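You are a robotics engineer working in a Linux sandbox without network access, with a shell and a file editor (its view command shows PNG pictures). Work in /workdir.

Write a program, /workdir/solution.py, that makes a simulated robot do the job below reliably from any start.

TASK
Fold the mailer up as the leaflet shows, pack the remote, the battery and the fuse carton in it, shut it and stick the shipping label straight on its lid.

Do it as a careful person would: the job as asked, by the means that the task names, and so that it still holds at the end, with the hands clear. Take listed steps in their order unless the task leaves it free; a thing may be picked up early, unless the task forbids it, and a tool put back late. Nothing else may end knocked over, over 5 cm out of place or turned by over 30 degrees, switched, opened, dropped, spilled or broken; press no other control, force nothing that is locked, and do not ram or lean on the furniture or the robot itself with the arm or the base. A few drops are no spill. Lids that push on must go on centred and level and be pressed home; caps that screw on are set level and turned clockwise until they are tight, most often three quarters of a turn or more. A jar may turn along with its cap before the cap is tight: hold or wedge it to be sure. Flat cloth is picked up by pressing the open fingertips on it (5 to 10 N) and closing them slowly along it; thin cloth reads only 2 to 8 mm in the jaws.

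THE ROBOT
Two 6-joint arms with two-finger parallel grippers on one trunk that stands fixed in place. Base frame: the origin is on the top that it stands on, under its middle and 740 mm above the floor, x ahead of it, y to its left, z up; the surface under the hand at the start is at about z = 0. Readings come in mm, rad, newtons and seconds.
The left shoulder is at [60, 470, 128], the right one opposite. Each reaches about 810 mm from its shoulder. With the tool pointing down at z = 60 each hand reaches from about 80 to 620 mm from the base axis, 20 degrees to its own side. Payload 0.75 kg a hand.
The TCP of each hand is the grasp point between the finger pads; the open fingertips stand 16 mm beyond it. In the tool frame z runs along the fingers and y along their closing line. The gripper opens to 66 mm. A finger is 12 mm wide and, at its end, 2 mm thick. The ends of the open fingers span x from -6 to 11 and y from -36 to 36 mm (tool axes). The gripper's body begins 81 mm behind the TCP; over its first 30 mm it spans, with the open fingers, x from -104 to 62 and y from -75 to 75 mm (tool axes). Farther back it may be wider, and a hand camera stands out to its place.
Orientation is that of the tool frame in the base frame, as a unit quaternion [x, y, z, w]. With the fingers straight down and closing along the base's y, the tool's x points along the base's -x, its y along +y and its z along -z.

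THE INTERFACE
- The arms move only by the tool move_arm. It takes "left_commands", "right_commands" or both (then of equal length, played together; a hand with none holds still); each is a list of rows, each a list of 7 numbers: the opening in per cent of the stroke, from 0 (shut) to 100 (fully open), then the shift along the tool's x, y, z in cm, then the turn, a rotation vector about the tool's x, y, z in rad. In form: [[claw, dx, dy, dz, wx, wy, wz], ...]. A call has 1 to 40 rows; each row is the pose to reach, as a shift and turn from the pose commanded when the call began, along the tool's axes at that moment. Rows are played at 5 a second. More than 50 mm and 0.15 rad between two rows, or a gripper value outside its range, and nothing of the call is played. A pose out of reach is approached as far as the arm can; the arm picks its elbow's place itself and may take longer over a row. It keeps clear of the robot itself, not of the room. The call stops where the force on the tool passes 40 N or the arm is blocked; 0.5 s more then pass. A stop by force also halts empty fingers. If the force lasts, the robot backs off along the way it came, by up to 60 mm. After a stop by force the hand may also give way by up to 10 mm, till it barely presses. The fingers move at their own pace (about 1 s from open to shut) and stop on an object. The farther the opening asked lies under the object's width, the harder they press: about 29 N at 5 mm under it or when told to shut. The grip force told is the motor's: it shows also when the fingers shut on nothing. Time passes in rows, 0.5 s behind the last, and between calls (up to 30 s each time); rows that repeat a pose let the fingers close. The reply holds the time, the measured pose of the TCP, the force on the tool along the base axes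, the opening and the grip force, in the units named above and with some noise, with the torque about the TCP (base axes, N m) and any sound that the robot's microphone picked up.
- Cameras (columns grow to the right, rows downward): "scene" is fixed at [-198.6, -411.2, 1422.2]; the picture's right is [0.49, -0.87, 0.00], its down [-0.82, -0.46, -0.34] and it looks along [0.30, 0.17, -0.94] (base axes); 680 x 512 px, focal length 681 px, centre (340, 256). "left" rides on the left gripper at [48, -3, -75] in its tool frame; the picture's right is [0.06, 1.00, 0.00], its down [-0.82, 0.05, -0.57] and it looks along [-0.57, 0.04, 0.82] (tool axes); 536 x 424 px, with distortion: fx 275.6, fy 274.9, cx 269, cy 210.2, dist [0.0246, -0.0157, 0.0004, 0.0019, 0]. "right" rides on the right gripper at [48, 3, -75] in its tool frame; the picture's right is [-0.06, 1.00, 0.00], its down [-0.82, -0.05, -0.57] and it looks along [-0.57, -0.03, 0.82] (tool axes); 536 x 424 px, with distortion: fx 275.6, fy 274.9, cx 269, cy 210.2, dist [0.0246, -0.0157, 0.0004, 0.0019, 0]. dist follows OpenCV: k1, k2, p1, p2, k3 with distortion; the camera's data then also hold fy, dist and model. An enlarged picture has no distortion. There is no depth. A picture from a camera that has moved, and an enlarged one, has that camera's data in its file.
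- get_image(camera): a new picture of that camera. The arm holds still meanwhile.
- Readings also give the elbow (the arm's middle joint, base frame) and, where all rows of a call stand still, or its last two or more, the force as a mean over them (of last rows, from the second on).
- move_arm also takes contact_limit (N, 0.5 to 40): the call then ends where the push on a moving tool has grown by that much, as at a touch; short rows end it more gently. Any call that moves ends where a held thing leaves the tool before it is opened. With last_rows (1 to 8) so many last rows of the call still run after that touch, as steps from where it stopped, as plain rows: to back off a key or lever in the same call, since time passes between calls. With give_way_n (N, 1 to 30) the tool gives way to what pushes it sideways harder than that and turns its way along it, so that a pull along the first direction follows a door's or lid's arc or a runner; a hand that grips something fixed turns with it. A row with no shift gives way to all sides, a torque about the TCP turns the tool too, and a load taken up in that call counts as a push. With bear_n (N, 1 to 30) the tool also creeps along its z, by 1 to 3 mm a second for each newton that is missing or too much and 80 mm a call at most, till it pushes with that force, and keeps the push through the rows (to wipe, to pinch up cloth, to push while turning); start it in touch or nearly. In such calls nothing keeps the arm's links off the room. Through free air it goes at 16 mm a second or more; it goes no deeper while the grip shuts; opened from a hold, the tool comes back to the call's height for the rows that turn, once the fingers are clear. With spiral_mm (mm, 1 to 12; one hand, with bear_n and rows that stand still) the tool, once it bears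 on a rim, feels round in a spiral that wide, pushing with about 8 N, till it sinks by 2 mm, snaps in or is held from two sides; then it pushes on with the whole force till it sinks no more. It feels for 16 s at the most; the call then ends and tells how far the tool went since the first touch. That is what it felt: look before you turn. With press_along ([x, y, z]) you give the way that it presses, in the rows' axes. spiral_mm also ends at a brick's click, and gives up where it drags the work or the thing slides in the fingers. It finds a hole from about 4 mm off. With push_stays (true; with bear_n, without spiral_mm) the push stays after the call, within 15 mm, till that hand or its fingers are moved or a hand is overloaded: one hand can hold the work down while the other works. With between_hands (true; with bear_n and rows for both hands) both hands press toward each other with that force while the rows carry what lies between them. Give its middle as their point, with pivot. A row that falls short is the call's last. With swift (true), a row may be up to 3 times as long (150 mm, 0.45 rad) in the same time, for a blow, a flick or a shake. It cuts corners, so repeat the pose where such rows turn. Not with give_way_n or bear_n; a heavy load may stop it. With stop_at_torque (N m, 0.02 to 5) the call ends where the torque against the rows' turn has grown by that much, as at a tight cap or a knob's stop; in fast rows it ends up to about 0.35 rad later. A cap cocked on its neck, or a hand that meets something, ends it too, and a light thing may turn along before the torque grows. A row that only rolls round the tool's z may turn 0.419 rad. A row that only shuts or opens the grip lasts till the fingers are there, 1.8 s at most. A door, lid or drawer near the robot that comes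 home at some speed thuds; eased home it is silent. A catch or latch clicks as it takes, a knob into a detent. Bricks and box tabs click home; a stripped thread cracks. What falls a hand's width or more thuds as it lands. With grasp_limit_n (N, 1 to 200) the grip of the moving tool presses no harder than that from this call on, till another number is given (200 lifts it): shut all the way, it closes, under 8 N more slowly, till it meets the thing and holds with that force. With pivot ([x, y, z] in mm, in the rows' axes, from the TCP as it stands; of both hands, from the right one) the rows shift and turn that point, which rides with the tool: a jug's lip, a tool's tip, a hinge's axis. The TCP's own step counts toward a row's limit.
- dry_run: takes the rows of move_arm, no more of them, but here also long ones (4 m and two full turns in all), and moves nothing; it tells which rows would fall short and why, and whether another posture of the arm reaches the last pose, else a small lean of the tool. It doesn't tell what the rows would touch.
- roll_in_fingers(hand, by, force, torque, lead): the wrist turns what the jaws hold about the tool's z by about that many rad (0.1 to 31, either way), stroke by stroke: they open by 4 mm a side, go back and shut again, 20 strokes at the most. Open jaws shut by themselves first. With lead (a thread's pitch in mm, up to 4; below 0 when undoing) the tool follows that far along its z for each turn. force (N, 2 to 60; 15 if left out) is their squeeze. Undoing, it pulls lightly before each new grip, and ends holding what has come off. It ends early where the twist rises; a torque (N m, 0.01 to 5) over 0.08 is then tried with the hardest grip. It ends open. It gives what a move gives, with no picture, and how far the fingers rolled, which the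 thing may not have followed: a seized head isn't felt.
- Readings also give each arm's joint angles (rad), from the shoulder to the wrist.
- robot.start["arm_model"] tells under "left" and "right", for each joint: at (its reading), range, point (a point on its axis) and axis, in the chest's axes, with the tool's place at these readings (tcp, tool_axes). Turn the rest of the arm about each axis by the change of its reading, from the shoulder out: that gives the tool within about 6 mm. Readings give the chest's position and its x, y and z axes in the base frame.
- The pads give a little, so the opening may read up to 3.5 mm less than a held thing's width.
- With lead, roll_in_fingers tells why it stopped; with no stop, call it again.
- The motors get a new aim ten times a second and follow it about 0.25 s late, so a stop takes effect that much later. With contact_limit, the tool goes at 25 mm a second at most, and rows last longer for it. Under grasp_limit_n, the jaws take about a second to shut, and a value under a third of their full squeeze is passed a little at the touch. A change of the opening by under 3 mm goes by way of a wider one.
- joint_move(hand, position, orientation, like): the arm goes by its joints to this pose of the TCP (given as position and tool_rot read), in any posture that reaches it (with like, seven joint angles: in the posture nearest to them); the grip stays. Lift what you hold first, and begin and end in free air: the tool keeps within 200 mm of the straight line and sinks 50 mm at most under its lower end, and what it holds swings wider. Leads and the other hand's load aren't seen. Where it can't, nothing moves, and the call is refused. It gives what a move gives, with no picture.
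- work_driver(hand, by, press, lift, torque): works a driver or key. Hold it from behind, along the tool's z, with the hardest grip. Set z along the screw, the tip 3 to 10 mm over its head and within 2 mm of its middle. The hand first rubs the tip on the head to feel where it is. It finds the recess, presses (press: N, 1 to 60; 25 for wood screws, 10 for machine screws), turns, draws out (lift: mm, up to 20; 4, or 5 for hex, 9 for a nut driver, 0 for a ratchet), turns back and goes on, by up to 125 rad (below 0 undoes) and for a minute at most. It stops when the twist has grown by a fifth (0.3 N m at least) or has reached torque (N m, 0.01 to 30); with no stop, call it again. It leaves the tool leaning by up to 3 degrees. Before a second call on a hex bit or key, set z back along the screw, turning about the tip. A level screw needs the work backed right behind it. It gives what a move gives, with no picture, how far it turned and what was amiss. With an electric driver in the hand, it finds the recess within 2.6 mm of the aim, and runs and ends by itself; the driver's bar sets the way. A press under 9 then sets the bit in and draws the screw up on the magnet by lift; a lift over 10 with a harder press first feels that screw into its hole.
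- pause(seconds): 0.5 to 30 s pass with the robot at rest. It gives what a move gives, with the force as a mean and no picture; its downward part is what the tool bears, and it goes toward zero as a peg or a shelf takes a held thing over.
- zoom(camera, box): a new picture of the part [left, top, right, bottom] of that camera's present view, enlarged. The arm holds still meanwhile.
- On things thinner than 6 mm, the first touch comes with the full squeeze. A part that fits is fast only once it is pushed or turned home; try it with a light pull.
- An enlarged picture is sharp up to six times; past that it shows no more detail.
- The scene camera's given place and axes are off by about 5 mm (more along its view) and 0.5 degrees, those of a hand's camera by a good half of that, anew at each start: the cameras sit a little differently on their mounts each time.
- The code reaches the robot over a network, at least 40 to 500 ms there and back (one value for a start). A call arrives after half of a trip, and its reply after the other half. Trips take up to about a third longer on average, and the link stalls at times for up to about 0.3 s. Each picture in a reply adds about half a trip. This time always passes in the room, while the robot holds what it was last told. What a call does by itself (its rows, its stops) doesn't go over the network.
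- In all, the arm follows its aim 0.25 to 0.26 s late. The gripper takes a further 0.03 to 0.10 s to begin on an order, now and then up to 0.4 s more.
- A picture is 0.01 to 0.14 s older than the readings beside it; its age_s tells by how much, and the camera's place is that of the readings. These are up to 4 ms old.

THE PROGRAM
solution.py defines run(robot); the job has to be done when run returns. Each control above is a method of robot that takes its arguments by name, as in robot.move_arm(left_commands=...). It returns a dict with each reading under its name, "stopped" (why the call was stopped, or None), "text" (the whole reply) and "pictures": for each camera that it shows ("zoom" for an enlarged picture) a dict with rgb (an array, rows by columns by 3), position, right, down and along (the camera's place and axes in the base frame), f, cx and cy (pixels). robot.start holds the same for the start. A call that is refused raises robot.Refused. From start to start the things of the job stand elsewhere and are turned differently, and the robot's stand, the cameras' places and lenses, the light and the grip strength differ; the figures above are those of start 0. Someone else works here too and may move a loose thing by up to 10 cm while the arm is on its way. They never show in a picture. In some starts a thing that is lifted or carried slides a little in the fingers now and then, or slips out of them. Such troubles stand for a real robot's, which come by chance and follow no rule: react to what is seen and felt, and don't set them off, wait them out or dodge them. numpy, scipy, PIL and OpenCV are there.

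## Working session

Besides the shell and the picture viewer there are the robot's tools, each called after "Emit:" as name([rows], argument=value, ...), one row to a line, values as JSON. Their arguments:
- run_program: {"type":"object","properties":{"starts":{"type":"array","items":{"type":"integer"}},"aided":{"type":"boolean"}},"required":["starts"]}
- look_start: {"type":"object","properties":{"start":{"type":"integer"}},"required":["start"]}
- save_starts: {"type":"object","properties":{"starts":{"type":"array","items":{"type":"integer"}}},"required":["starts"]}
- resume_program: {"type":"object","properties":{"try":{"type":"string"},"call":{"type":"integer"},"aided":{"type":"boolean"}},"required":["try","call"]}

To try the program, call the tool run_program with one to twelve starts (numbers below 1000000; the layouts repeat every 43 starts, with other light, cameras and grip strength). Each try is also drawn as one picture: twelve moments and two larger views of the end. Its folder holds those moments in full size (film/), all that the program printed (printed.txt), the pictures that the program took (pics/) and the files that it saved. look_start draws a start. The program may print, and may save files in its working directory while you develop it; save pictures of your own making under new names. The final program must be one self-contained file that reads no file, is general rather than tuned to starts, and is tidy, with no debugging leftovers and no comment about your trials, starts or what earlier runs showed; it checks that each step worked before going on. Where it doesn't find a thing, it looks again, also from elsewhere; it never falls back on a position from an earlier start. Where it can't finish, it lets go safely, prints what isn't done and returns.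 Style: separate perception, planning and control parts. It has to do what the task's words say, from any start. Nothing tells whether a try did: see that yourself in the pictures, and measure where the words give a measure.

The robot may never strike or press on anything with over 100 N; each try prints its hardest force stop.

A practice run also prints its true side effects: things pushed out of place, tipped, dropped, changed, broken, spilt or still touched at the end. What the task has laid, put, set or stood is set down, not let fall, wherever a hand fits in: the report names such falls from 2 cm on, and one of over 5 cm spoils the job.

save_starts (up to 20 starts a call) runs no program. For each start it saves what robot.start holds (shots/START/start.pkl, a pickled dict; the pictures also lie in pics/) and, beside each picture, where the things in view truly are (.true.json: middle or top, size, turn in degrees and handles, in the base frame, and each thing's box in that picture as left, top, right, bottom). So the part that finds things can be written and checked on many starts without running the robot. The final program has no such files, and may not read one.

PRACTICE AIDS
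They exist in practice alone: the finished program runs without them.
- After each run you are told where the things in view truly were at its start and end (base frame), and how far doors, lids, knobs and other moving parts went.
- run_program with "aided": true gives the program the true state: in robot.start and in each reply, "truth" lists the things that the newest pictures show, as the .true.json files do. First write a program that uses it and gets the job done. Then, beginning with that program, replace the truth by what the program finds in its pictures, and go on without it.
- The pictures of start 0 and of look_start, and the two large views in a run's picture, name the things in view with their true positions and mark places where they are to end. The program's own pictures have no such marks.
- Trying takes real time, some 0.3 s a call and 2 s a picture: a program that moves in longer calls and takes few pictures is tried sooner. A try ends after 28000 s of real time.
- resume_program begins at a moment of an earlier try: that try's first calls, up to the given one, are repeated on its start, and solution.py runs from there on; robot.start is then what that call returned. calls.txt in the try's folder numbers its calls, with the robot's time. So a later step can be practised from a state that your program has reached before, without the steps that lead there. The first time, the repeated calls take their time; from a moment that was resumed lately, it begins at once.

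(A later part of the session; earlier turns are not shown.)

```bash
cd /workdir && ls && cat mk.sh && wc -l src/* exp/* tools/*
```

```text
__pycache__
exp
mk.sh
pics
runs
shots
solution.py
src
start0
state
tools
#!/bin/bash
cd /workdir; if [ -z "$1" ]; then cat src/*.py > solution.py; else cat src/*.py exp/dev.py "$@" > solution.py; fi; python3 -m py_compile solution.py; date
  171 src/10_geometry.py
  223 src/20_perception.py
   54 src/30_planning.py
  140 src/40_control.py
  140 exp/dev.py
   24 exp/e1.py
   29 exp/e10.py
   23 exp/e2.py
   21 exp/e3.py
   20 exp/e4.py
   44 exp/e5.py
   30 exp/e6.py
   18 exp/e7.py
   44 exp/e8.py
   12 exp/e9.py
   16 exp/kin.py
   60 exp/lib0.py
   36 exp/vis0.py
   53 tools/dry.py
   27 tools/fitk.py
   26 tools/fitp.py
    2 tools/last.sh
   15 tools/mont.py
 1228 total
```

```bash
cd /workdir && cat src/00* src/10_geometry.py src/30_planning.py
```

```text
"""Folds a roll-end mailer, packs it, shuts it and labels it, with two arms."""
import cv2
import numpy as np
from scipy.ndimage import map_coordinates
from scipy.optimize import least_squares
from scipy.spatial import ConvexHull
from scipy.spatial.transform import Rotation

# ======================================================================
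# Geometry: rotations, the arms and the die line of the mailer
# ======================================================================
HANDS = ('left', 'right')
OTHER = {'left': 'right', 'right': 'left'}
DEG = np.pi / 180


def vec(*values):
    return np.array(values, float)


UP = vec(0, 0, 1)


def unit(v):
    v = np.asarray(v, float)
    return v / np.linalg.norm(v)


def wrap(angle):
    return (angle + np.pi) % (2 * np.pi) - np.pi


def rot(v):
    return cv2.Rodrigues(np.array(v, float))[0]


def rot_vector(R):
    return Rotation.from_matrix(R).as_rotvec()


def rot_x(a):
    c, s = np.cos(a), np.sin(a)
    return np.array([[1, 0, 0], [0, c, -s], [0, s, c]])


def rot_y(a):
    c, s = np.cos(a), np.sin(a)
    return np.array([[c, 0, s], [0, 1, 0], [-s, 0, c]])


def rot_z(a):
    c, s = np.cos(a), np.sin(a)
    return np.array([[c, -s, 0], [s, c, 0], [0, 0, 1]])


class Frame:
    """A place (mm) and three axes."""

    def __init__(self, p=(0, 0, 0), R=np.eye(3)):
        self.p, self.R = np.array(p, float), R

    def __matmul__(self, other):
        return Frame(self.p + self.R @ other.p, self.R @ other.R)

    def __call__(self, points):
        return np.asarray(points, float) @ self.R.T + self.p

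    def local(self, points):
        return (np.asarray(points, float) - self.p) @ self.R

    def inverse(self):
        return Frame(-self.p @ self.R, self.R.T)

    def shifted(self, by):
        return Frame(self.p + by, self.R)

    def toward(self, other, share):
        turn = rot_vector(self.R.T @ other.R)
        return Frame(self.p + (other.p - self.p) * share, self.R @ rot(turn * share))

    @property
    def yaw(self):
        return np.arctan2(self.R[1, 0], self.R[0, 0])


def on_table(x, y, yaw, z=0):
    return Frame((x, y, z), rot_z(yaw))


# ---- The arms. A hand's frame has the tool's axes and lies between the ends of the fingers.
SHOULDER = {'left': vec(60, 470, 128), 'right': vec(60, -470, 128)}
JOINT_SIGNS = {'left': vec(-1, 1, 1, -1, 1, -1), 'right': np.ones(6)}
UPPER_ARM, CRANK, FOREARM, WRIST_TO_TCP = 305.9, 0.1959, 300.0, 199.7
TIP = vec(3, 0, 16)
STROKE = 66.0


def forward(hand, q):
    """The TCP's frame for six joint angles."""
    waist = rot_z(q[0])
    forearm = waist @ rot_y(q[1] + q[2])
    wrist = SHOULDER[hand] + waist @ rot_y(q[1] + CRANK)[:, 2] * UPPER_ARM + forearm[:, 2] * FOREARM
    R = forearm @ rot_z(q[3]) @ rot_y(q[4]) @ rot_z(q[5])
    return Frame(wrist + R[:, 2] * WRIST_TO_TCP, R)


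def inverse(hand, tcp):
    """The joint angles, elbow up, for a frame of the TCP."""
    wrist = tcp.p - tcp.R[:, 2] * WRIST_TO_TCP - SHOULDER[hand]
    waist, out = np.arctan2(wrist[1], wrist[0]), np.hypot(wrist[0], wrist[1])
    bend = np.arccos(np.clip((wrist @ wrist - UPPER_ARM ** 2 - FOREARM ** 2) / (2 * UPPER_ARM * FOREARM), -1, 1))
    lean = np.arctan2(out, wrist[2]) - np.arctan2(FOREARM * np.sin(bend), UPPER_ARM + FOREARM * np.cos(bend))
    M = (rot_z(waist) @ rot_y(lean + bend)).T @ tcp.R
    return vec(waist, lean - CRANK, bend + CRANK, np.arctan2(M[1, 2], M[0, 2]),
               np.arccos(np.clip(M[2, 2], -1, 1)), np.arctan2(M[2, 1], -M[2, 0]))


# ---- The mailer. Its frame lies on the table under the floor's middle: u to its right, v toward the lid.
CARD = 3.0


def both_halves(half):
    return half + [(-u, v) for u, v in reversed(half) if u]


def die_line():
    """Each panel as (parent, point on its crease, the crease's axis, outline), all as it lies flat."""
    notch = [(0, -119), (5.5, -120.5), (9.5, -124.5), (11, -130)]
    panels = {
        'floor': (None, (0, 0), (1, 0), both_halves([(98.3, -59), (98.3, 59)])),
        'front': ('floor', (0, -59), (-1, 0), both_halves(notch + [(95, -130), (95, -59)])),
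        'back': ('floor', (0, 59), (1, 0), both_halves([(95, 59), (95, 130)])),
        'lid': ('back', (0, 130), (1, 0), both_halves([(87.2, 130), (87.2, 244.5)])),
        'tuck': ('lid', (0, 244.5), (1, 0),
                 both_halves([(82.2, 244.5), (82.3, 286), (81, 294.8), (76.2, 302.4), (69, 307.5), (60, 309.3)])),
    }
    ear = [(95, 62.6), (145.8, 62.6), (149.6, 66.5), (149.6, 112), (124.8, 125.7), (95, 127.6)]
    wing = [(87.2, 133), (97, 134.3), (107, 138.2), (117.3, 144.7), (128.4, 154.7), (138.7, 166.8),
            (148.7, 181.4), (148.7, 216), (87.2, 238.2)]
    for s in (1, -1):
        for name, parent, u, outline in (
                ('outer', 'floor', 98.3, [(98.3, -60.3), (169.4, -60.3), (169.4, 60.3), (98.3, 60.3)]),
                ('rim', ('outer', s), 169.4, [(169.4, -55.9), (176.2, -55.9), (176.2, 55.9), (169.4, 55.9)]),
                ('inner', ('rim', s), 176.2, [(176.2, -55.9), (244.8, -53), (244.8, 53), (176.2, 55.9)]),
                ('back ear', 'back', 95, ear),
                ('front ear', 'front', 95, [(a, -b) for a, b in reversed(ear)]),
                ('wing', 'lid', 87.2, wing)):
            panels[name, s] = (parent, (s * u, 0), (0, -s), [(s * a, b) for a, b in outline[::s]])
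    return panels


PANELS = die_line()
BLANK = np.array(both_halves([
    (0, -119), (5.5, -120.5), (9.5, -124.5), (11, -130), (95, -130), (95, -127.6), (124.8, -125.7), (149.6, -112),
    (149.6, -66.5), (145.8, -62.6), (145.8, -60.3), (169.4, -60.3), (170, -55.9), (244.8, -53), (244.8, -42.8),
    (247.9, -40.4), (247.9, -21.8), (244.8, -19.3), (244.8, 19.3), (247.9, 21.8), (247.9, 40.4), (244.8, 42.8),
    (244.8, 53), (170, 55.9), (169.4, 60.3), (145.8, 60.3), (145.8, 62.6), (149.6, 66.5), (149.6, 112),
    (124.8, 125.7), (95, 127.6), (97, 134.3), (107, 138.2), (117.3, 144.7), (128.4, 154.7), (138.7, 166.8),
    (148.7, 181.4), (148.7, 216), (87.2, 238.2), (87.2, 244.5), (82.2, 244.5), (82.3, 286), (81, 294.8),
    (76.2, 302.4), (69, 307.5), (60, 309.3)]))


def panel_frames(angles):
    """What carries each panel from where it lies flat to where the creases' angles (degrees) put it."""
    frames = {None: Frame()}
    for name, (parent, point, axis, _) in PANELS.items():
        R, p = rot(vec(*axis, 0) * angles.get(name, 0) * DEG), vec(*point, CARD / 2)
        frames[name] = frames[parent] @ Frame(p - R @ p, R)
    return frames


# ======================================================================
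# Planning
# ======================================================================
JOINT_LOW, JOINT_HIGH = vec(-3.0, -1.75, 0.3, -3.0, 0.25, -3.0), vec(3.0, 1.17, 3.0, 3.0, 2.15, 3.0)
DOWN = np.diag([1., -1, -1])


def hand_axes(lean, camera):
    """The axes of a hand that leans toward (x, y) by so many degrees, with its camera on the side of this bearing."""
    return rot(vec(-lean[1], lean[0], 0) * DEG) @ rot_z(camera * DEG) @ DOWN


class Solid:
    """A convex body, as its faces and as points along its edges."""

    def __init__(self, corners, step=14):
        hull = ConvexHull(corners)
        self.faces = np.unique(hull.equations.round(4), axis=0)
        edges = {tuple(sorted(pair)) for face in hull.simplices for pair in zip(face, np.roll(face, 1))}
        self.points = np.unique(np.concatenate([
            np.linspace(a, b, int(np.linalg.norm(b - a) / step) + 2) for a, b in hull.points[list(edges), :]]).round(2), axis=0)

    def gap(self, points):
        return (points @ self.faces[:, :3].T + self.faces[:, 3]).max(1).min()


def corners(xs, ys, zs):
    return [(x, y, z) for x in xs for y in ys for z in zs]


FINGER = np.array(corners((-5, 5), (0, 1.5), [0]) + corners((-25, 20), (6, 27), [-55])
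                  + corners((-31, 25), (8, 27), [-69]) + corners((-21, 15), (10, 27), [-90]))
FINGERS = {s: Solid(FINGER * (1, s, 1)) for s in (1, -1)}
GRIPPER = [Solid(corners((-21, 15), (-75, 75), (-114, -90))), Solid(corners((-33, 33), (-33, 33), (-235, -114))),
           Solid(corners((15, 59), (-23, 23), (-130, -85))), Solid(corners((-107, 0), (-21, 21), (-155, -115)))]


def hand_parts(frame, opening):
    return ([(frame, solid) for solid in GRIPPER]
            + [(frame @ Frame((0, s * opening / 2, 0)), solid) for s, solid in FINGERS.items()])


def gap_between(parts, others):
    """About how far two sets of placed solids are apart; below zero where they overlap."""
    gaps = []
    for some, rest in ((parts, others), (others, parts)):
        points = np.concatenate([frame(solid.points) for frame, solid in some])
        gaps += [solid.gap(frame.local(points)) for frame, solid in rest]
    return min(gaps)


PANEL_SOLIDS = {name: Solid([(u, v, z) for u, v in panel[3] for z in (0, CARD)], 8) for name, panel in PANELS.items()}

cat: 'src/00*': No such file or directory
```

```bash
cd /workdir && cat src/40_control.py exp/dev.py exp/e10.py
```

```text
# ======================================================================
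# Control
# ======================================================================
class Way:
    """A point on a hand's way: its frame, the opening in mm, and the force in N to push with."""

    def __init__(self, frame=None, opening=None, push=None):
        self.frame, self.opening, self.push = frame, opening, push

    def after(self, last):
        return Way(self.frame or last.frame, last.opening if self.opening is None else self.opening,
                   np.zeros(3) if self.push is None else np.array(self.push, float))


class Arm:
    """Turns true hand frames into commands, allowing for the joints' errors, friction and give."""
    PLAY = vec(2.8, 16, 9.2, 3.3, 4, 3.3) / 1000
    STIFFNESS = vec(170, 270, 320, 65, 200, 50) * 1000

    def __init__(self, hand, reply):
        self.hand, self.model, self.mount = hand, ArmModel(hand), None
        self.read(reply)
        self.sent = self.tcp
        self.aim = Way(self.frame, min(self.width, STROKE), np.zeros(3))
        self.wanted, self.lean, self.bias = self.q, np.zeros(6), np.zeros(6)

    def read(self, reply):
        self.tcp = Frame(reply[self.hand + '_position'], Rotation.from_quat(reply[self.hand + '_tool_rot']).as_matrix())
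        self.q = inverse(self.hand, self.tcp)
        self.width, self.force = reply[self.hand + '_width'], vec(*reply[self.hand + '_force'])

    @property
    def frame(self):
        return self.model.frame(self.q)

    def command(self, way):
        q = self.model.angles(way.frame)
        give = np.zeros(6)
        if way.push.any():
            here = forward(self.hand, q)(TIP)
            levers = np.array([forward(self.hand, q + d)(TIP) - here for d in np.eye(6) * 1e-4]) / 1e-4
            give = levers @ way.push / self.STIFFNESS
        pressing_in_place = way.push.any() and np.allclose(q, self.wanted, atol=1e-6)
        self.lean = np.clip(self.lean + (q - self.wanted) / 0.0015, -1, 1) * (not pressing_in_place)
        self.wanted = q
        out = np.linalg.norm((way.frame((0, 0, -150)) - SHOULDER[self.hand])[:2])
        sag = vec(0, (400 - out) * 3e-5, 0, 0, 0, 0)
        return forward(self.hand, q + self.lean * self.PLAY + give + sag - self.bias)

    def route(self, ways):
        """The ways in full, with one put in wherever the wrist has to roll the long way round."""
        route = [self.aim]
        for way in ways:
            last, way = route[-1], way.after(route[-1])
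            a, b = self.model.angles(last.frame), self.model.angles(way.frame)
            if abs(a[3] + a[5] - b[3] - b[5]) > 2.4:
                route.append(Way(Frame((last.frame.p + way.frame.p) / 2, self.model.frame((a + b) / 2).R), way.opening, way.push))
            route.append(way)
        return route[1:]

    def rest(self):
        """The command that leaves the joints where they are, with no pull against their friction."""
        self.lean = np.zeros(6)
        return self.command(self.aim)

    def rows(self, commands):
        origin, self.sent = self.sent.inverse(), commands[-1][0]
        steps = [(origin @ frame, np.clip(opening / STROKE, 0, 1) * 100) for frame, opening in commands]
        return [[float(x) for x in (claw, *step.p / 10, *rot_vector(step.R))] for step, claw in steps]


def rows_between(pairs, shift, turn):
    gaps = [a.inverse() @ b for a, b in pairs]
    size = max(max(np.linalg.norm(g.p) / shift, np.linalg.norm(rot_vector(g.R)) / turn) for g in gaps)
    return max(1, int(np.ceil(size - 0.02)))


class Rig:
    """Both arms and the cameras."""

    def __init__(self, robot):
        self.robot, self.reply, self.heard = robot, robot.start, []
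        self.arms = {hand: Arm(hand, robot.start) for hand in HANDS}

    def __getitem__(self, hand):
        return self.arms[hand]

    def take(self, reply):
        self.reply = reply
        for arm in self.arms.values():
            arm.read(reply)

    def move(self, ways, speed=160, turn=0.55, learn=0.0):
        """Takes the hands through their ways together, at mm and rad a second. False if a force stopped them."""
        ways = {hand: self[hand].route(w if isinstance(w, list) else [w]) for hand, w in ways.items()}
        commands = {hand: [(self[hand].sent, self[hand].aim.opening)] for hand in HANDS}
        legs = max(map(len, ways.values()), default=1)
        for i in range(legs):
            last = {hand: self[hand].aim for hand in HANDS}
            goal = {hand: ways[hand][i] if i < len(ways.get(hand, ())) else last[hand] for hand in HANDS}
            ends = [(last[hand].frame, goal[hand].frame) for hand in HANDS]
            count = rows_between(ends, speed / 5, turn / 5)
            eased = [count - 0.45, count - 0.13] if i == legs - 1 and rows_between(ends, 9, 0.04) > count else []
            for k in vec(*range(1, count), *eased, count) / count:
                pairs = []
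                for hand, arm in self.arms.items():
                    a, b = last[hand], goal[hand]
                    arm.aim = Way(a.frame.toward(b.frame, k), b.opening, a.push + (b.push - a.push) * k)
                    pairs.append((commands[hand][-1][0], arm.command(arm.aim) if hand in ways else arm.rest()))
                parts = rows_between(pairs, 48, 0.145)
                for hand, (a, b) in zip(HANDS, pairs):
                    commands[hand] += [(a.toward(b, (j + 1) / parts), goal[hand].opening) for j in range(parts)]
        for first in range(1, len(commands['left']), 40):
            self.take(self.robot.move_arm(**{hand + '_commands': self[hand].rows(commands[hand][first:first + 40])
                                             for hand in HANDS}))
            if self.reply['stopped']:
                for arm in self.arms.values():
                    arm.sent, arm.wanted, arm.aim = arm.tcp, arm.q, Way(arm.frame, arm.aim.opening, np.zeros(3))
                return False
        for hand in ways:
            if not self[hand].aim.push.any():
                self[hand].bias += learn * (self[hand].q - self[hand].wanted)
        return True

    def look(self, hand):
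        """A view from a hand's camera, with the frame that it truly has."""
        arm = self[hand]
        view = View(self.robot.get_image(camera=hand)['pictures'][hand])
        view.q = inverse(hand, view.frame @ arm.told_mount.inverse() @ Frame(-TIP))
        view.frame = arm.model.frame(view.q) @ arm.model.camera_turn @ arm.mount
        return view

    def zoom(self, points):
        """An enlarged scene view that holds these points."""
        at = self.scene.project(points)
        height, width = self.scene.rgb.shape[:2]
        low, high = np.maximum(at.min(0), 0), np.minimum(at.max(0), (width, height))
        return View(self.robot.zoom(camera='scene', box=[int(x) for x in (*low, *high)])['pictures']['zoom'], self.scene.frame)


import pickle, os, time, json
np.set_printoptions(precision=1,suppress=True,linewidth=200)
def axes(z,y=None,x=None):
    z=unit(z)
    if y is not None:
        x=unit(np.cross(y,z)); return np.c_[x,np.cross(z,x),z]
    y=unit(np.cross(z,x)); return np.c_[np.cross(y,z),y,z]
class Spy:
    def __init__(s,robot): s._r=robot; s.start=robot.start; s.Refused=robot.Refused; s.truth=robot.start.get('truth',[]); s.log=[]; s.n=0; s.rig=None
    def __getattr__(s,n):
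        def f(**k):
            r=getattr(s._r,n)(**k); s.n+=1; s.truth=r.get('truth',s.truth)
            if n in('move_arm','pause'):
                extra=[l for l in r['text'].split('\n') if not l.startswith(('left_','right_','chest','time_s','left joints','right joints','stops so far'))]
                if extra: print('   >>',s.n,extra)
                if s.rig: s.log.append((s.n,{a:b for a,b in r.items() if a not in('pictures','text')},{h:(inverse(h,s.rig[h].sent),s.rig[h].wanted.copy(),s.rig[h].lean.copy(),s.rig[h].bias.copy(),s.rig[h].aim.push,h+'_commands' in k) for h in HANDS}))
            return r
        return f
def tr(rig):
    o=''
    for t in sorted(rig.robot.truth,key=lambda t:t['name']):
        if t['name']=='mailer': o=f"M{[int(x) for x in t['centre']]} {t['yaw']:.0f} t{t['tilt']}"+o
        if 'now' in t and abs(t['now'])>.9: o+=' '+''.join(w[0] for w in t['name'].split()[1:])+f"={t['now']:.0f}"
    return o
def show(rig,M,tag,*hands):
    o=f'#{rig.robot.n} {tag}:'
    for h in hands:
        a=rig[h]; o+=f' {h[0]}{M.local(a.frame.p)} e{M.R.T@(a.frame.p-a.aim.frame.p)} F{(M.R.T@a.force).round().astype(int)} w{a.width:.0f}'
    print(o.replace('  ',' '),'|',tr(rig))
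def snap(rig,M,c=(0,60,40),r=230):
    return rig.zoom(M(vec(*c)+np.array([[r,0,0],[-r,0,0],[0,r,0],[0,-r,0],[0,0,r/2]])))
def save(rig,name,**k):
    os.makedirs('/workdir/state',exist_ok=True)
    d=dict(rig.__dict__); d.pop('robot'); d['reply']={a:b for a,b in d['reply'].items() if a!='pictures'}
    pickle.dump((d,rig.robot.n,k),open(f'/workdir/state/{name}.pkl','wb')); print('SAVED',name,'at call',rig.robot.n)
def load(robot,name):
    d,n,k=pickle.load(open(f'/workdir/state/{name}.pkl','rb')); robot.n=n
    rig=Rig.__new__(Rig); rig.__dict__.update(d); rig.robot=robot; robot.rig=rig; return rig,k
def run(robot):
    import sys,types
    mod=types.ModuleType('sol'); sys.modules['sol']=mod
    for n,c in list(globals().items()):
        if isinstance(c,type) and c.__module__==Spy.__module__ and c is not Spy: c.__module__='sol'; setattr(mod,n,c)
    spy=Spy(robot); t=time.time()
    try: main(spy)
    except AssertionError as e:
        import traceback; print('ASSERT',traceback.extract_tb(e.__traceback__)[-1].line[-60:])
    finally:
        pickle.dump(spy.log,open('log.pkl','wb')); print('real',round(time.time()-t),'s'); print('\n'*1990)
def fing(M,p,n,tilt,opening,flip=1):
    """lower (outer) finger's tip at p; hand leans toward n by tilt deg; closing line in the vertical plane of n"""
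    n=unit(vec(*n[:2],0)); z=-n*np.sin(tilt*DEG)-UP*np.cos(tilt*DEG); lo=n*np.cos(tilt*DEG)-UP*np.sin(tilt*DEG)
    return M@Frame(vec(*p)-lo*(opening/2+1),axes(z,y=lo*flip))
def start_no(): return int(os.getcwd().split('start')[-1].split('_')[0].split('/')[0])
def calib(robot):
    rig=Rig(robot); robot.rig=rig; rig.scene=View(robot.start['pictures']['scene'])
    for h in HANDS: rig[h].mount=rig[h].told_mount=(rig[h].tcp@Frame(TIP)).inverse()@View(robot.start['pictures'][h]).frame
    M=fit_blank(rig.scene,search_blank(rig.scene)[0],(8,4,3))
    views={h:[] for h in HANDS}
    for (u,v,z,lu,lv,a) in [(190,40,170,.0,0,0),(150,-30,100,.4,.5,.6),(130,40,90,.05,.1,.1),(160,130,120,.3,-.55,-.6),(190,20,100,.6,-.1,0)]:
        rig.move({h:Way(M@Frame((s*u,v,z),axes((-s*lu,lv,-1),x=(s*np.cos(a),-np.sin(a),0))),66) for h,s in(('left',-1),('right',1))},learn=.4)
        for h in HANDS: views[h].append(rig.look(h))
    S=[]
    for h in HANDS:
        rig[h].mount=fit_mount(views[h],rig[h].mount,66)
        for v in views[h]:
            l=locate_camera(v,M)
            if l: S.append((h,v.q,*l))
    mod,sh,e=fit_arms(S,{h:rig[h].mount for h in HANDS}); M=sh@M
    for h in HANDS: rig[h].model=mod[h]; rig[h].aim.frame=mod[h].frame(rig[h].wanted)
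    print(len(S),e,M.p,M.yaw/DEG)
    both(rig,lambda s:H(M,s,(160,-60,70)),learn=.4)
    save(rig,f'cal{start_no()}',M=M); return rig,M
SIDE={'left':-1,'right':1}; L,R='left','right'
def H(M,s,p,out=10,fwd=0,roll=0,o=66,f=1,push=None):
    """mirrored for side s. p: tip of finger f (1 outer,-1 inner,0 middle). hand leans outward by out, toward +v by fwd; roll about own axis (ccw from above for right hand)"""
    Rm=rot(vec(-fwd,s*out,0)*DEG)@rot_z(s*roll*DEG)@axes(-UP,x=(0,-1,0))
    p=vec(s*p[0],p[1],p[2])+Rm[:,1]*s*f*o/2
    return Way(M@Frame(p,Rm),o,None if push is None else M.R@vec(s*push[0],push[1],push[2]))
def both(rig,fn,hands=HANDS,**k): return rig.move({h:fn(SIDE[h]) for h in hands},**k)
def cs(a): return np.cos(a*DEG),np.sin(a*DEG)
def qs(rig): print('    q',(rig[L].q*JOINT_SIGNS[L]/DEG).round(),(rig[R].q/DEG).round())
def quick(robot):
    try: old,k=load(robot,f'cal{start_no()}')
    except FileNotFoundError: return calib(robot)
    robot.n=0; rig=Rig(robot); robot.rig=rig; rig.scene=old.scene
    for h in HANDS:
        for a in('model','mount','told_mount','bias'): setattr(rig[h],a,getattr(old[h],a))
        rig[h].aim.frame=rig[h].frame
    return rig,k['M']
def wait(rig,t):
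    rig.move({})
    while t>0: rig.take(rig.robot.pause(seconds=min(t,30))); t-=30
def hold(rig,M,h,u,v,out=25,fwd=0,f=22):
    s=SIDE[h]; P=lambda z,push=None:H(M,s,(s*u,v,z),out,fwd,o=0,push=push)
    rig.move({h:P(15)},learn=.4); rig.move({h:[P(2.5),P(2.5,(0,0,-f/2)),P(2.5,(0,0,-f))]},speed=50)
def arc(M,s,u0,v,a,r,off,t=10,o=66,f=1,push=0,z0=1.5,**k):
    c,n=cs(a); return H(M,s,(u0+r*c+off*n,v,z0+r*n-off*c),t,o=o,f=f,push=(-push*c,0,-push*n) if push else None,**k)
def unhold(rig,h,up=30):
    f=rig[h].aim.frame; rig.move({h:[Way(f),Way(f.shifted(UP*4)),Way(f.shifted(UP*up))]},speed=100)
def lift(rig,M,h,u0,v,r,top=55,F=11):
    s=SIDE[h]; o=OTHER[h]; down=rig[o].aim.push*UP; back=Way(None,None,down+M.R@(s*F*.4,0,0))
    rig.move({h:H(M,s,(u0+r+8,v,10))},learn=.4)
    rig.move({h:[H(M,s,(u0+r+6,v,0),push=(0,0,-5)),H(M,s,(u0+r,v,0),push=(0,0,-5)),H(M,s,(u0+r-1,v,0),push=(-F,0,-5))],o:[Way(None,None,down)]*2+[back]},speed=30); show(rig,M,'edge',h)
    rig.move({h:[arc(M,s,u0,v,a,r-1,1.3,push=F) for a in (1.5,5,*np.linspace(10,top,6))]},speed=45); show(rig,M,'lift',h)
    rig.move({h:arc(M,s,u0,v,top,r+12,1.3),o:Way(None,None,down)},speed=80)
def ang(rig,n):
    for t in rig.robot.truth:
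        if t['name']=='mailer '+n: return t['now']
class Bench:
    """ways in the mailer's frame, given for the right hand and mirrored for the left"""
    def __init__(b,rig,M): b.rig,b.M=rig,M; b.angles={}
    def way(b,h,p,lean=(0,0),cam=-90,o=0,n=None,push=None):
        s=SIDE[h]; m=vec(s,1,1); Rm=hand_axes((s*lean[0],lean[1]),90-s*(90-cam)); p=vec(*p)*m
        if n is not None: p=p-Rm[:,1]*np.sign(Rm[:2,1]@(vec(*n[:2])*m[:2]))*o/2
        return Way(b.M@Frame(p,Rm),o,None if push is None else b.M.R@(vec(*push)*m))
    def mv(b,h,w,**k):
        ok=b.rig.move({h:w},**k); assert ok
    def sh(b,t,*h): show(b.rig,b.M,t,*h)
    def hold(b,h,u,v,lean=(25,0),cam=-90,f=22,z=20):
        P=lambda z,push=None:b.way(h,(u,v,z),lean,cam,push=push)
        b.mv(h,[P(z),P(15)],learn=.4); b.mv(h,[P(2.5),P(2.5,(0,0,-f/2)),P(2.5,(0,0,-f))],speed=50)
    def swing(b,h,P0,n,a,r,off,lean,cam,o=66,push=0,side=(0,0)):
        c,s=cs(a); n=vec(*n,0); rad=n*c+UP*s
        return b.way(h,vec(*P0,1.5)+rad*r+off*(n*s-UP*c),n[:2]*lean+side,cam,o,n,-push*rad if push else None)
    def lift(b,h,P0,n,r,cam,top=55,F=11,lean=lambda a:10,gap=6,z=20,t=0,side=(0,0)):
        rig=b.rig; o=OTHER[h]; down=rig[o].aim.push*UP; n3=vec(*n,0)
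        W=lambda r,z,push=None:b.way(h,vec(*P0,z)+n3*r,n3[:2]*10+side,cam,66,n,push)
        b.mv(h,[W(r+gap,z),W(r+gap,10)],learn=.4)
        last=W(r-1,0,-F*n3-5*UP)
        rig.move({h:[W(r+gap,0,-5*UP),W(r,0,-5*UP),last],o:[Way(None,None,down)]*2+[Way(None,None,down-.4*last.push*(1,1,0))]},speed=30); b.sh('edge',h)
        b.mv(h,[b.swing(h,P0,n,a,r-1,1.3,lean(a),cam,push=F,side=side) for a in (1.5,5,*np.linspace(10,top,int(top/9)))],speed=45); b.sh('lift',h)
        if t: wait(rig,t)
        rig.move({h:b.swing(h,P0,n,top,r+gap,1.3,lean(top),cam,side=side),o:Way(None,None,down)},speed=80); b.sh('let',h)
DRY=False
def now(b,n,guess):
    if DRY: return guess
    a=ang(b.rig,n)
    if a is None: snap(b.rig,b.M); a=ang(b.rig,n)
    return guess if a is None else a
def back_wall(b,top):
    rig=b.rig
    rig.move({R:b.way(R,(106,135,70),(0,10),-180,66,(0,1)),L:b.way(L,(-60,-35,60),(25,-20))})
    b.hold(L,-60,-35,(25,-20)); rig.look(R)
    b.lift(R,(107,59),(0,1),67.3,-180,80,lean=lambda a:10-a*.45,gap=4.5,t=3)
    b.mv(R,b.way(R,(150,40,110),(10,-20),-180,66,(0,1)))
    a=b.angles['back']=now(b,'back wall',35); b.sh('rest'); assert a>15
    unhold(rig,L); b.hold(L,200,0,(20,0))
    P=lambda a,u,off=6:b.swing(R,(u,59),(0,1),a,140,off,15,-90,0,side=(55,0))
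    b.mv(R,[b.way(R,(200,90,120),(30,0),-90,0),P(a,175,30),P(a,122,30)]); b.sh('under',R); b.angles['back']=0
    b.mv(R,[P(x,122,np.interp(x,(40,90),(25,5))) for x in np.linspace(a+15,top,7)],speed=110); b.sh('over',R); snap(rig,b.M)
    wait(rig,4)
    b.mv(R,[P(x,122) for x in np.linspace(top-15,75,4)]+[P(75,190)]); b.angles['back']=88; b.sh('rest',R)
def front_wall(b,top):
    rig=b.rig; unhold(rig,L)
    rig.move({R:[b.way(R,(190,-60,120),(25,0)),b.way(R,(60,-136,60),(0,-10),0,66,(0,-1))]})
    b.hold(L,-10,20,(35,-5),90); rig.look(R)
    b.lift(R,(60,-59),(0,-1),70.5,0)
    a=now(b,'front wall',20); assert a>10
    A=lambda a:b.swing(R,(75,-59),(0,-1),a,56,1.5,22,0)
    b.mv(R,[b.way(R,(75,-140,z),(0,-22),0,66,(0,-1)) for z in (55,6)])
    unhold(rig,L); b.hold(L,70,20,(30,-10),90)
    b.mv(R,[A(4)]+[A(x) for x in np.linspace(25,top,8)],speed=80); b.sh('over',R); wait(rig,4)
    b.mv(R,[A(x) for x in np.linspace(top-20,65,4)]); b.angles['front']=88; b.sh('rest',R)
    b.mv(R,b.way(R,(75,-90,100),(0,-22),0,66,(0,-1)))
def main(robot):
    rig,M=quick(robot); var=(start_no()-22)//43; b=Bench(rig,M)
    back_wall(b,(140,146,152)[var]); save(rig,f'back{start_no()}',M=M)
    front_wall(b,(140,146,152)[var]); snap(rig,M); save(rig,f'walls{start_no()}',M=M)
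```

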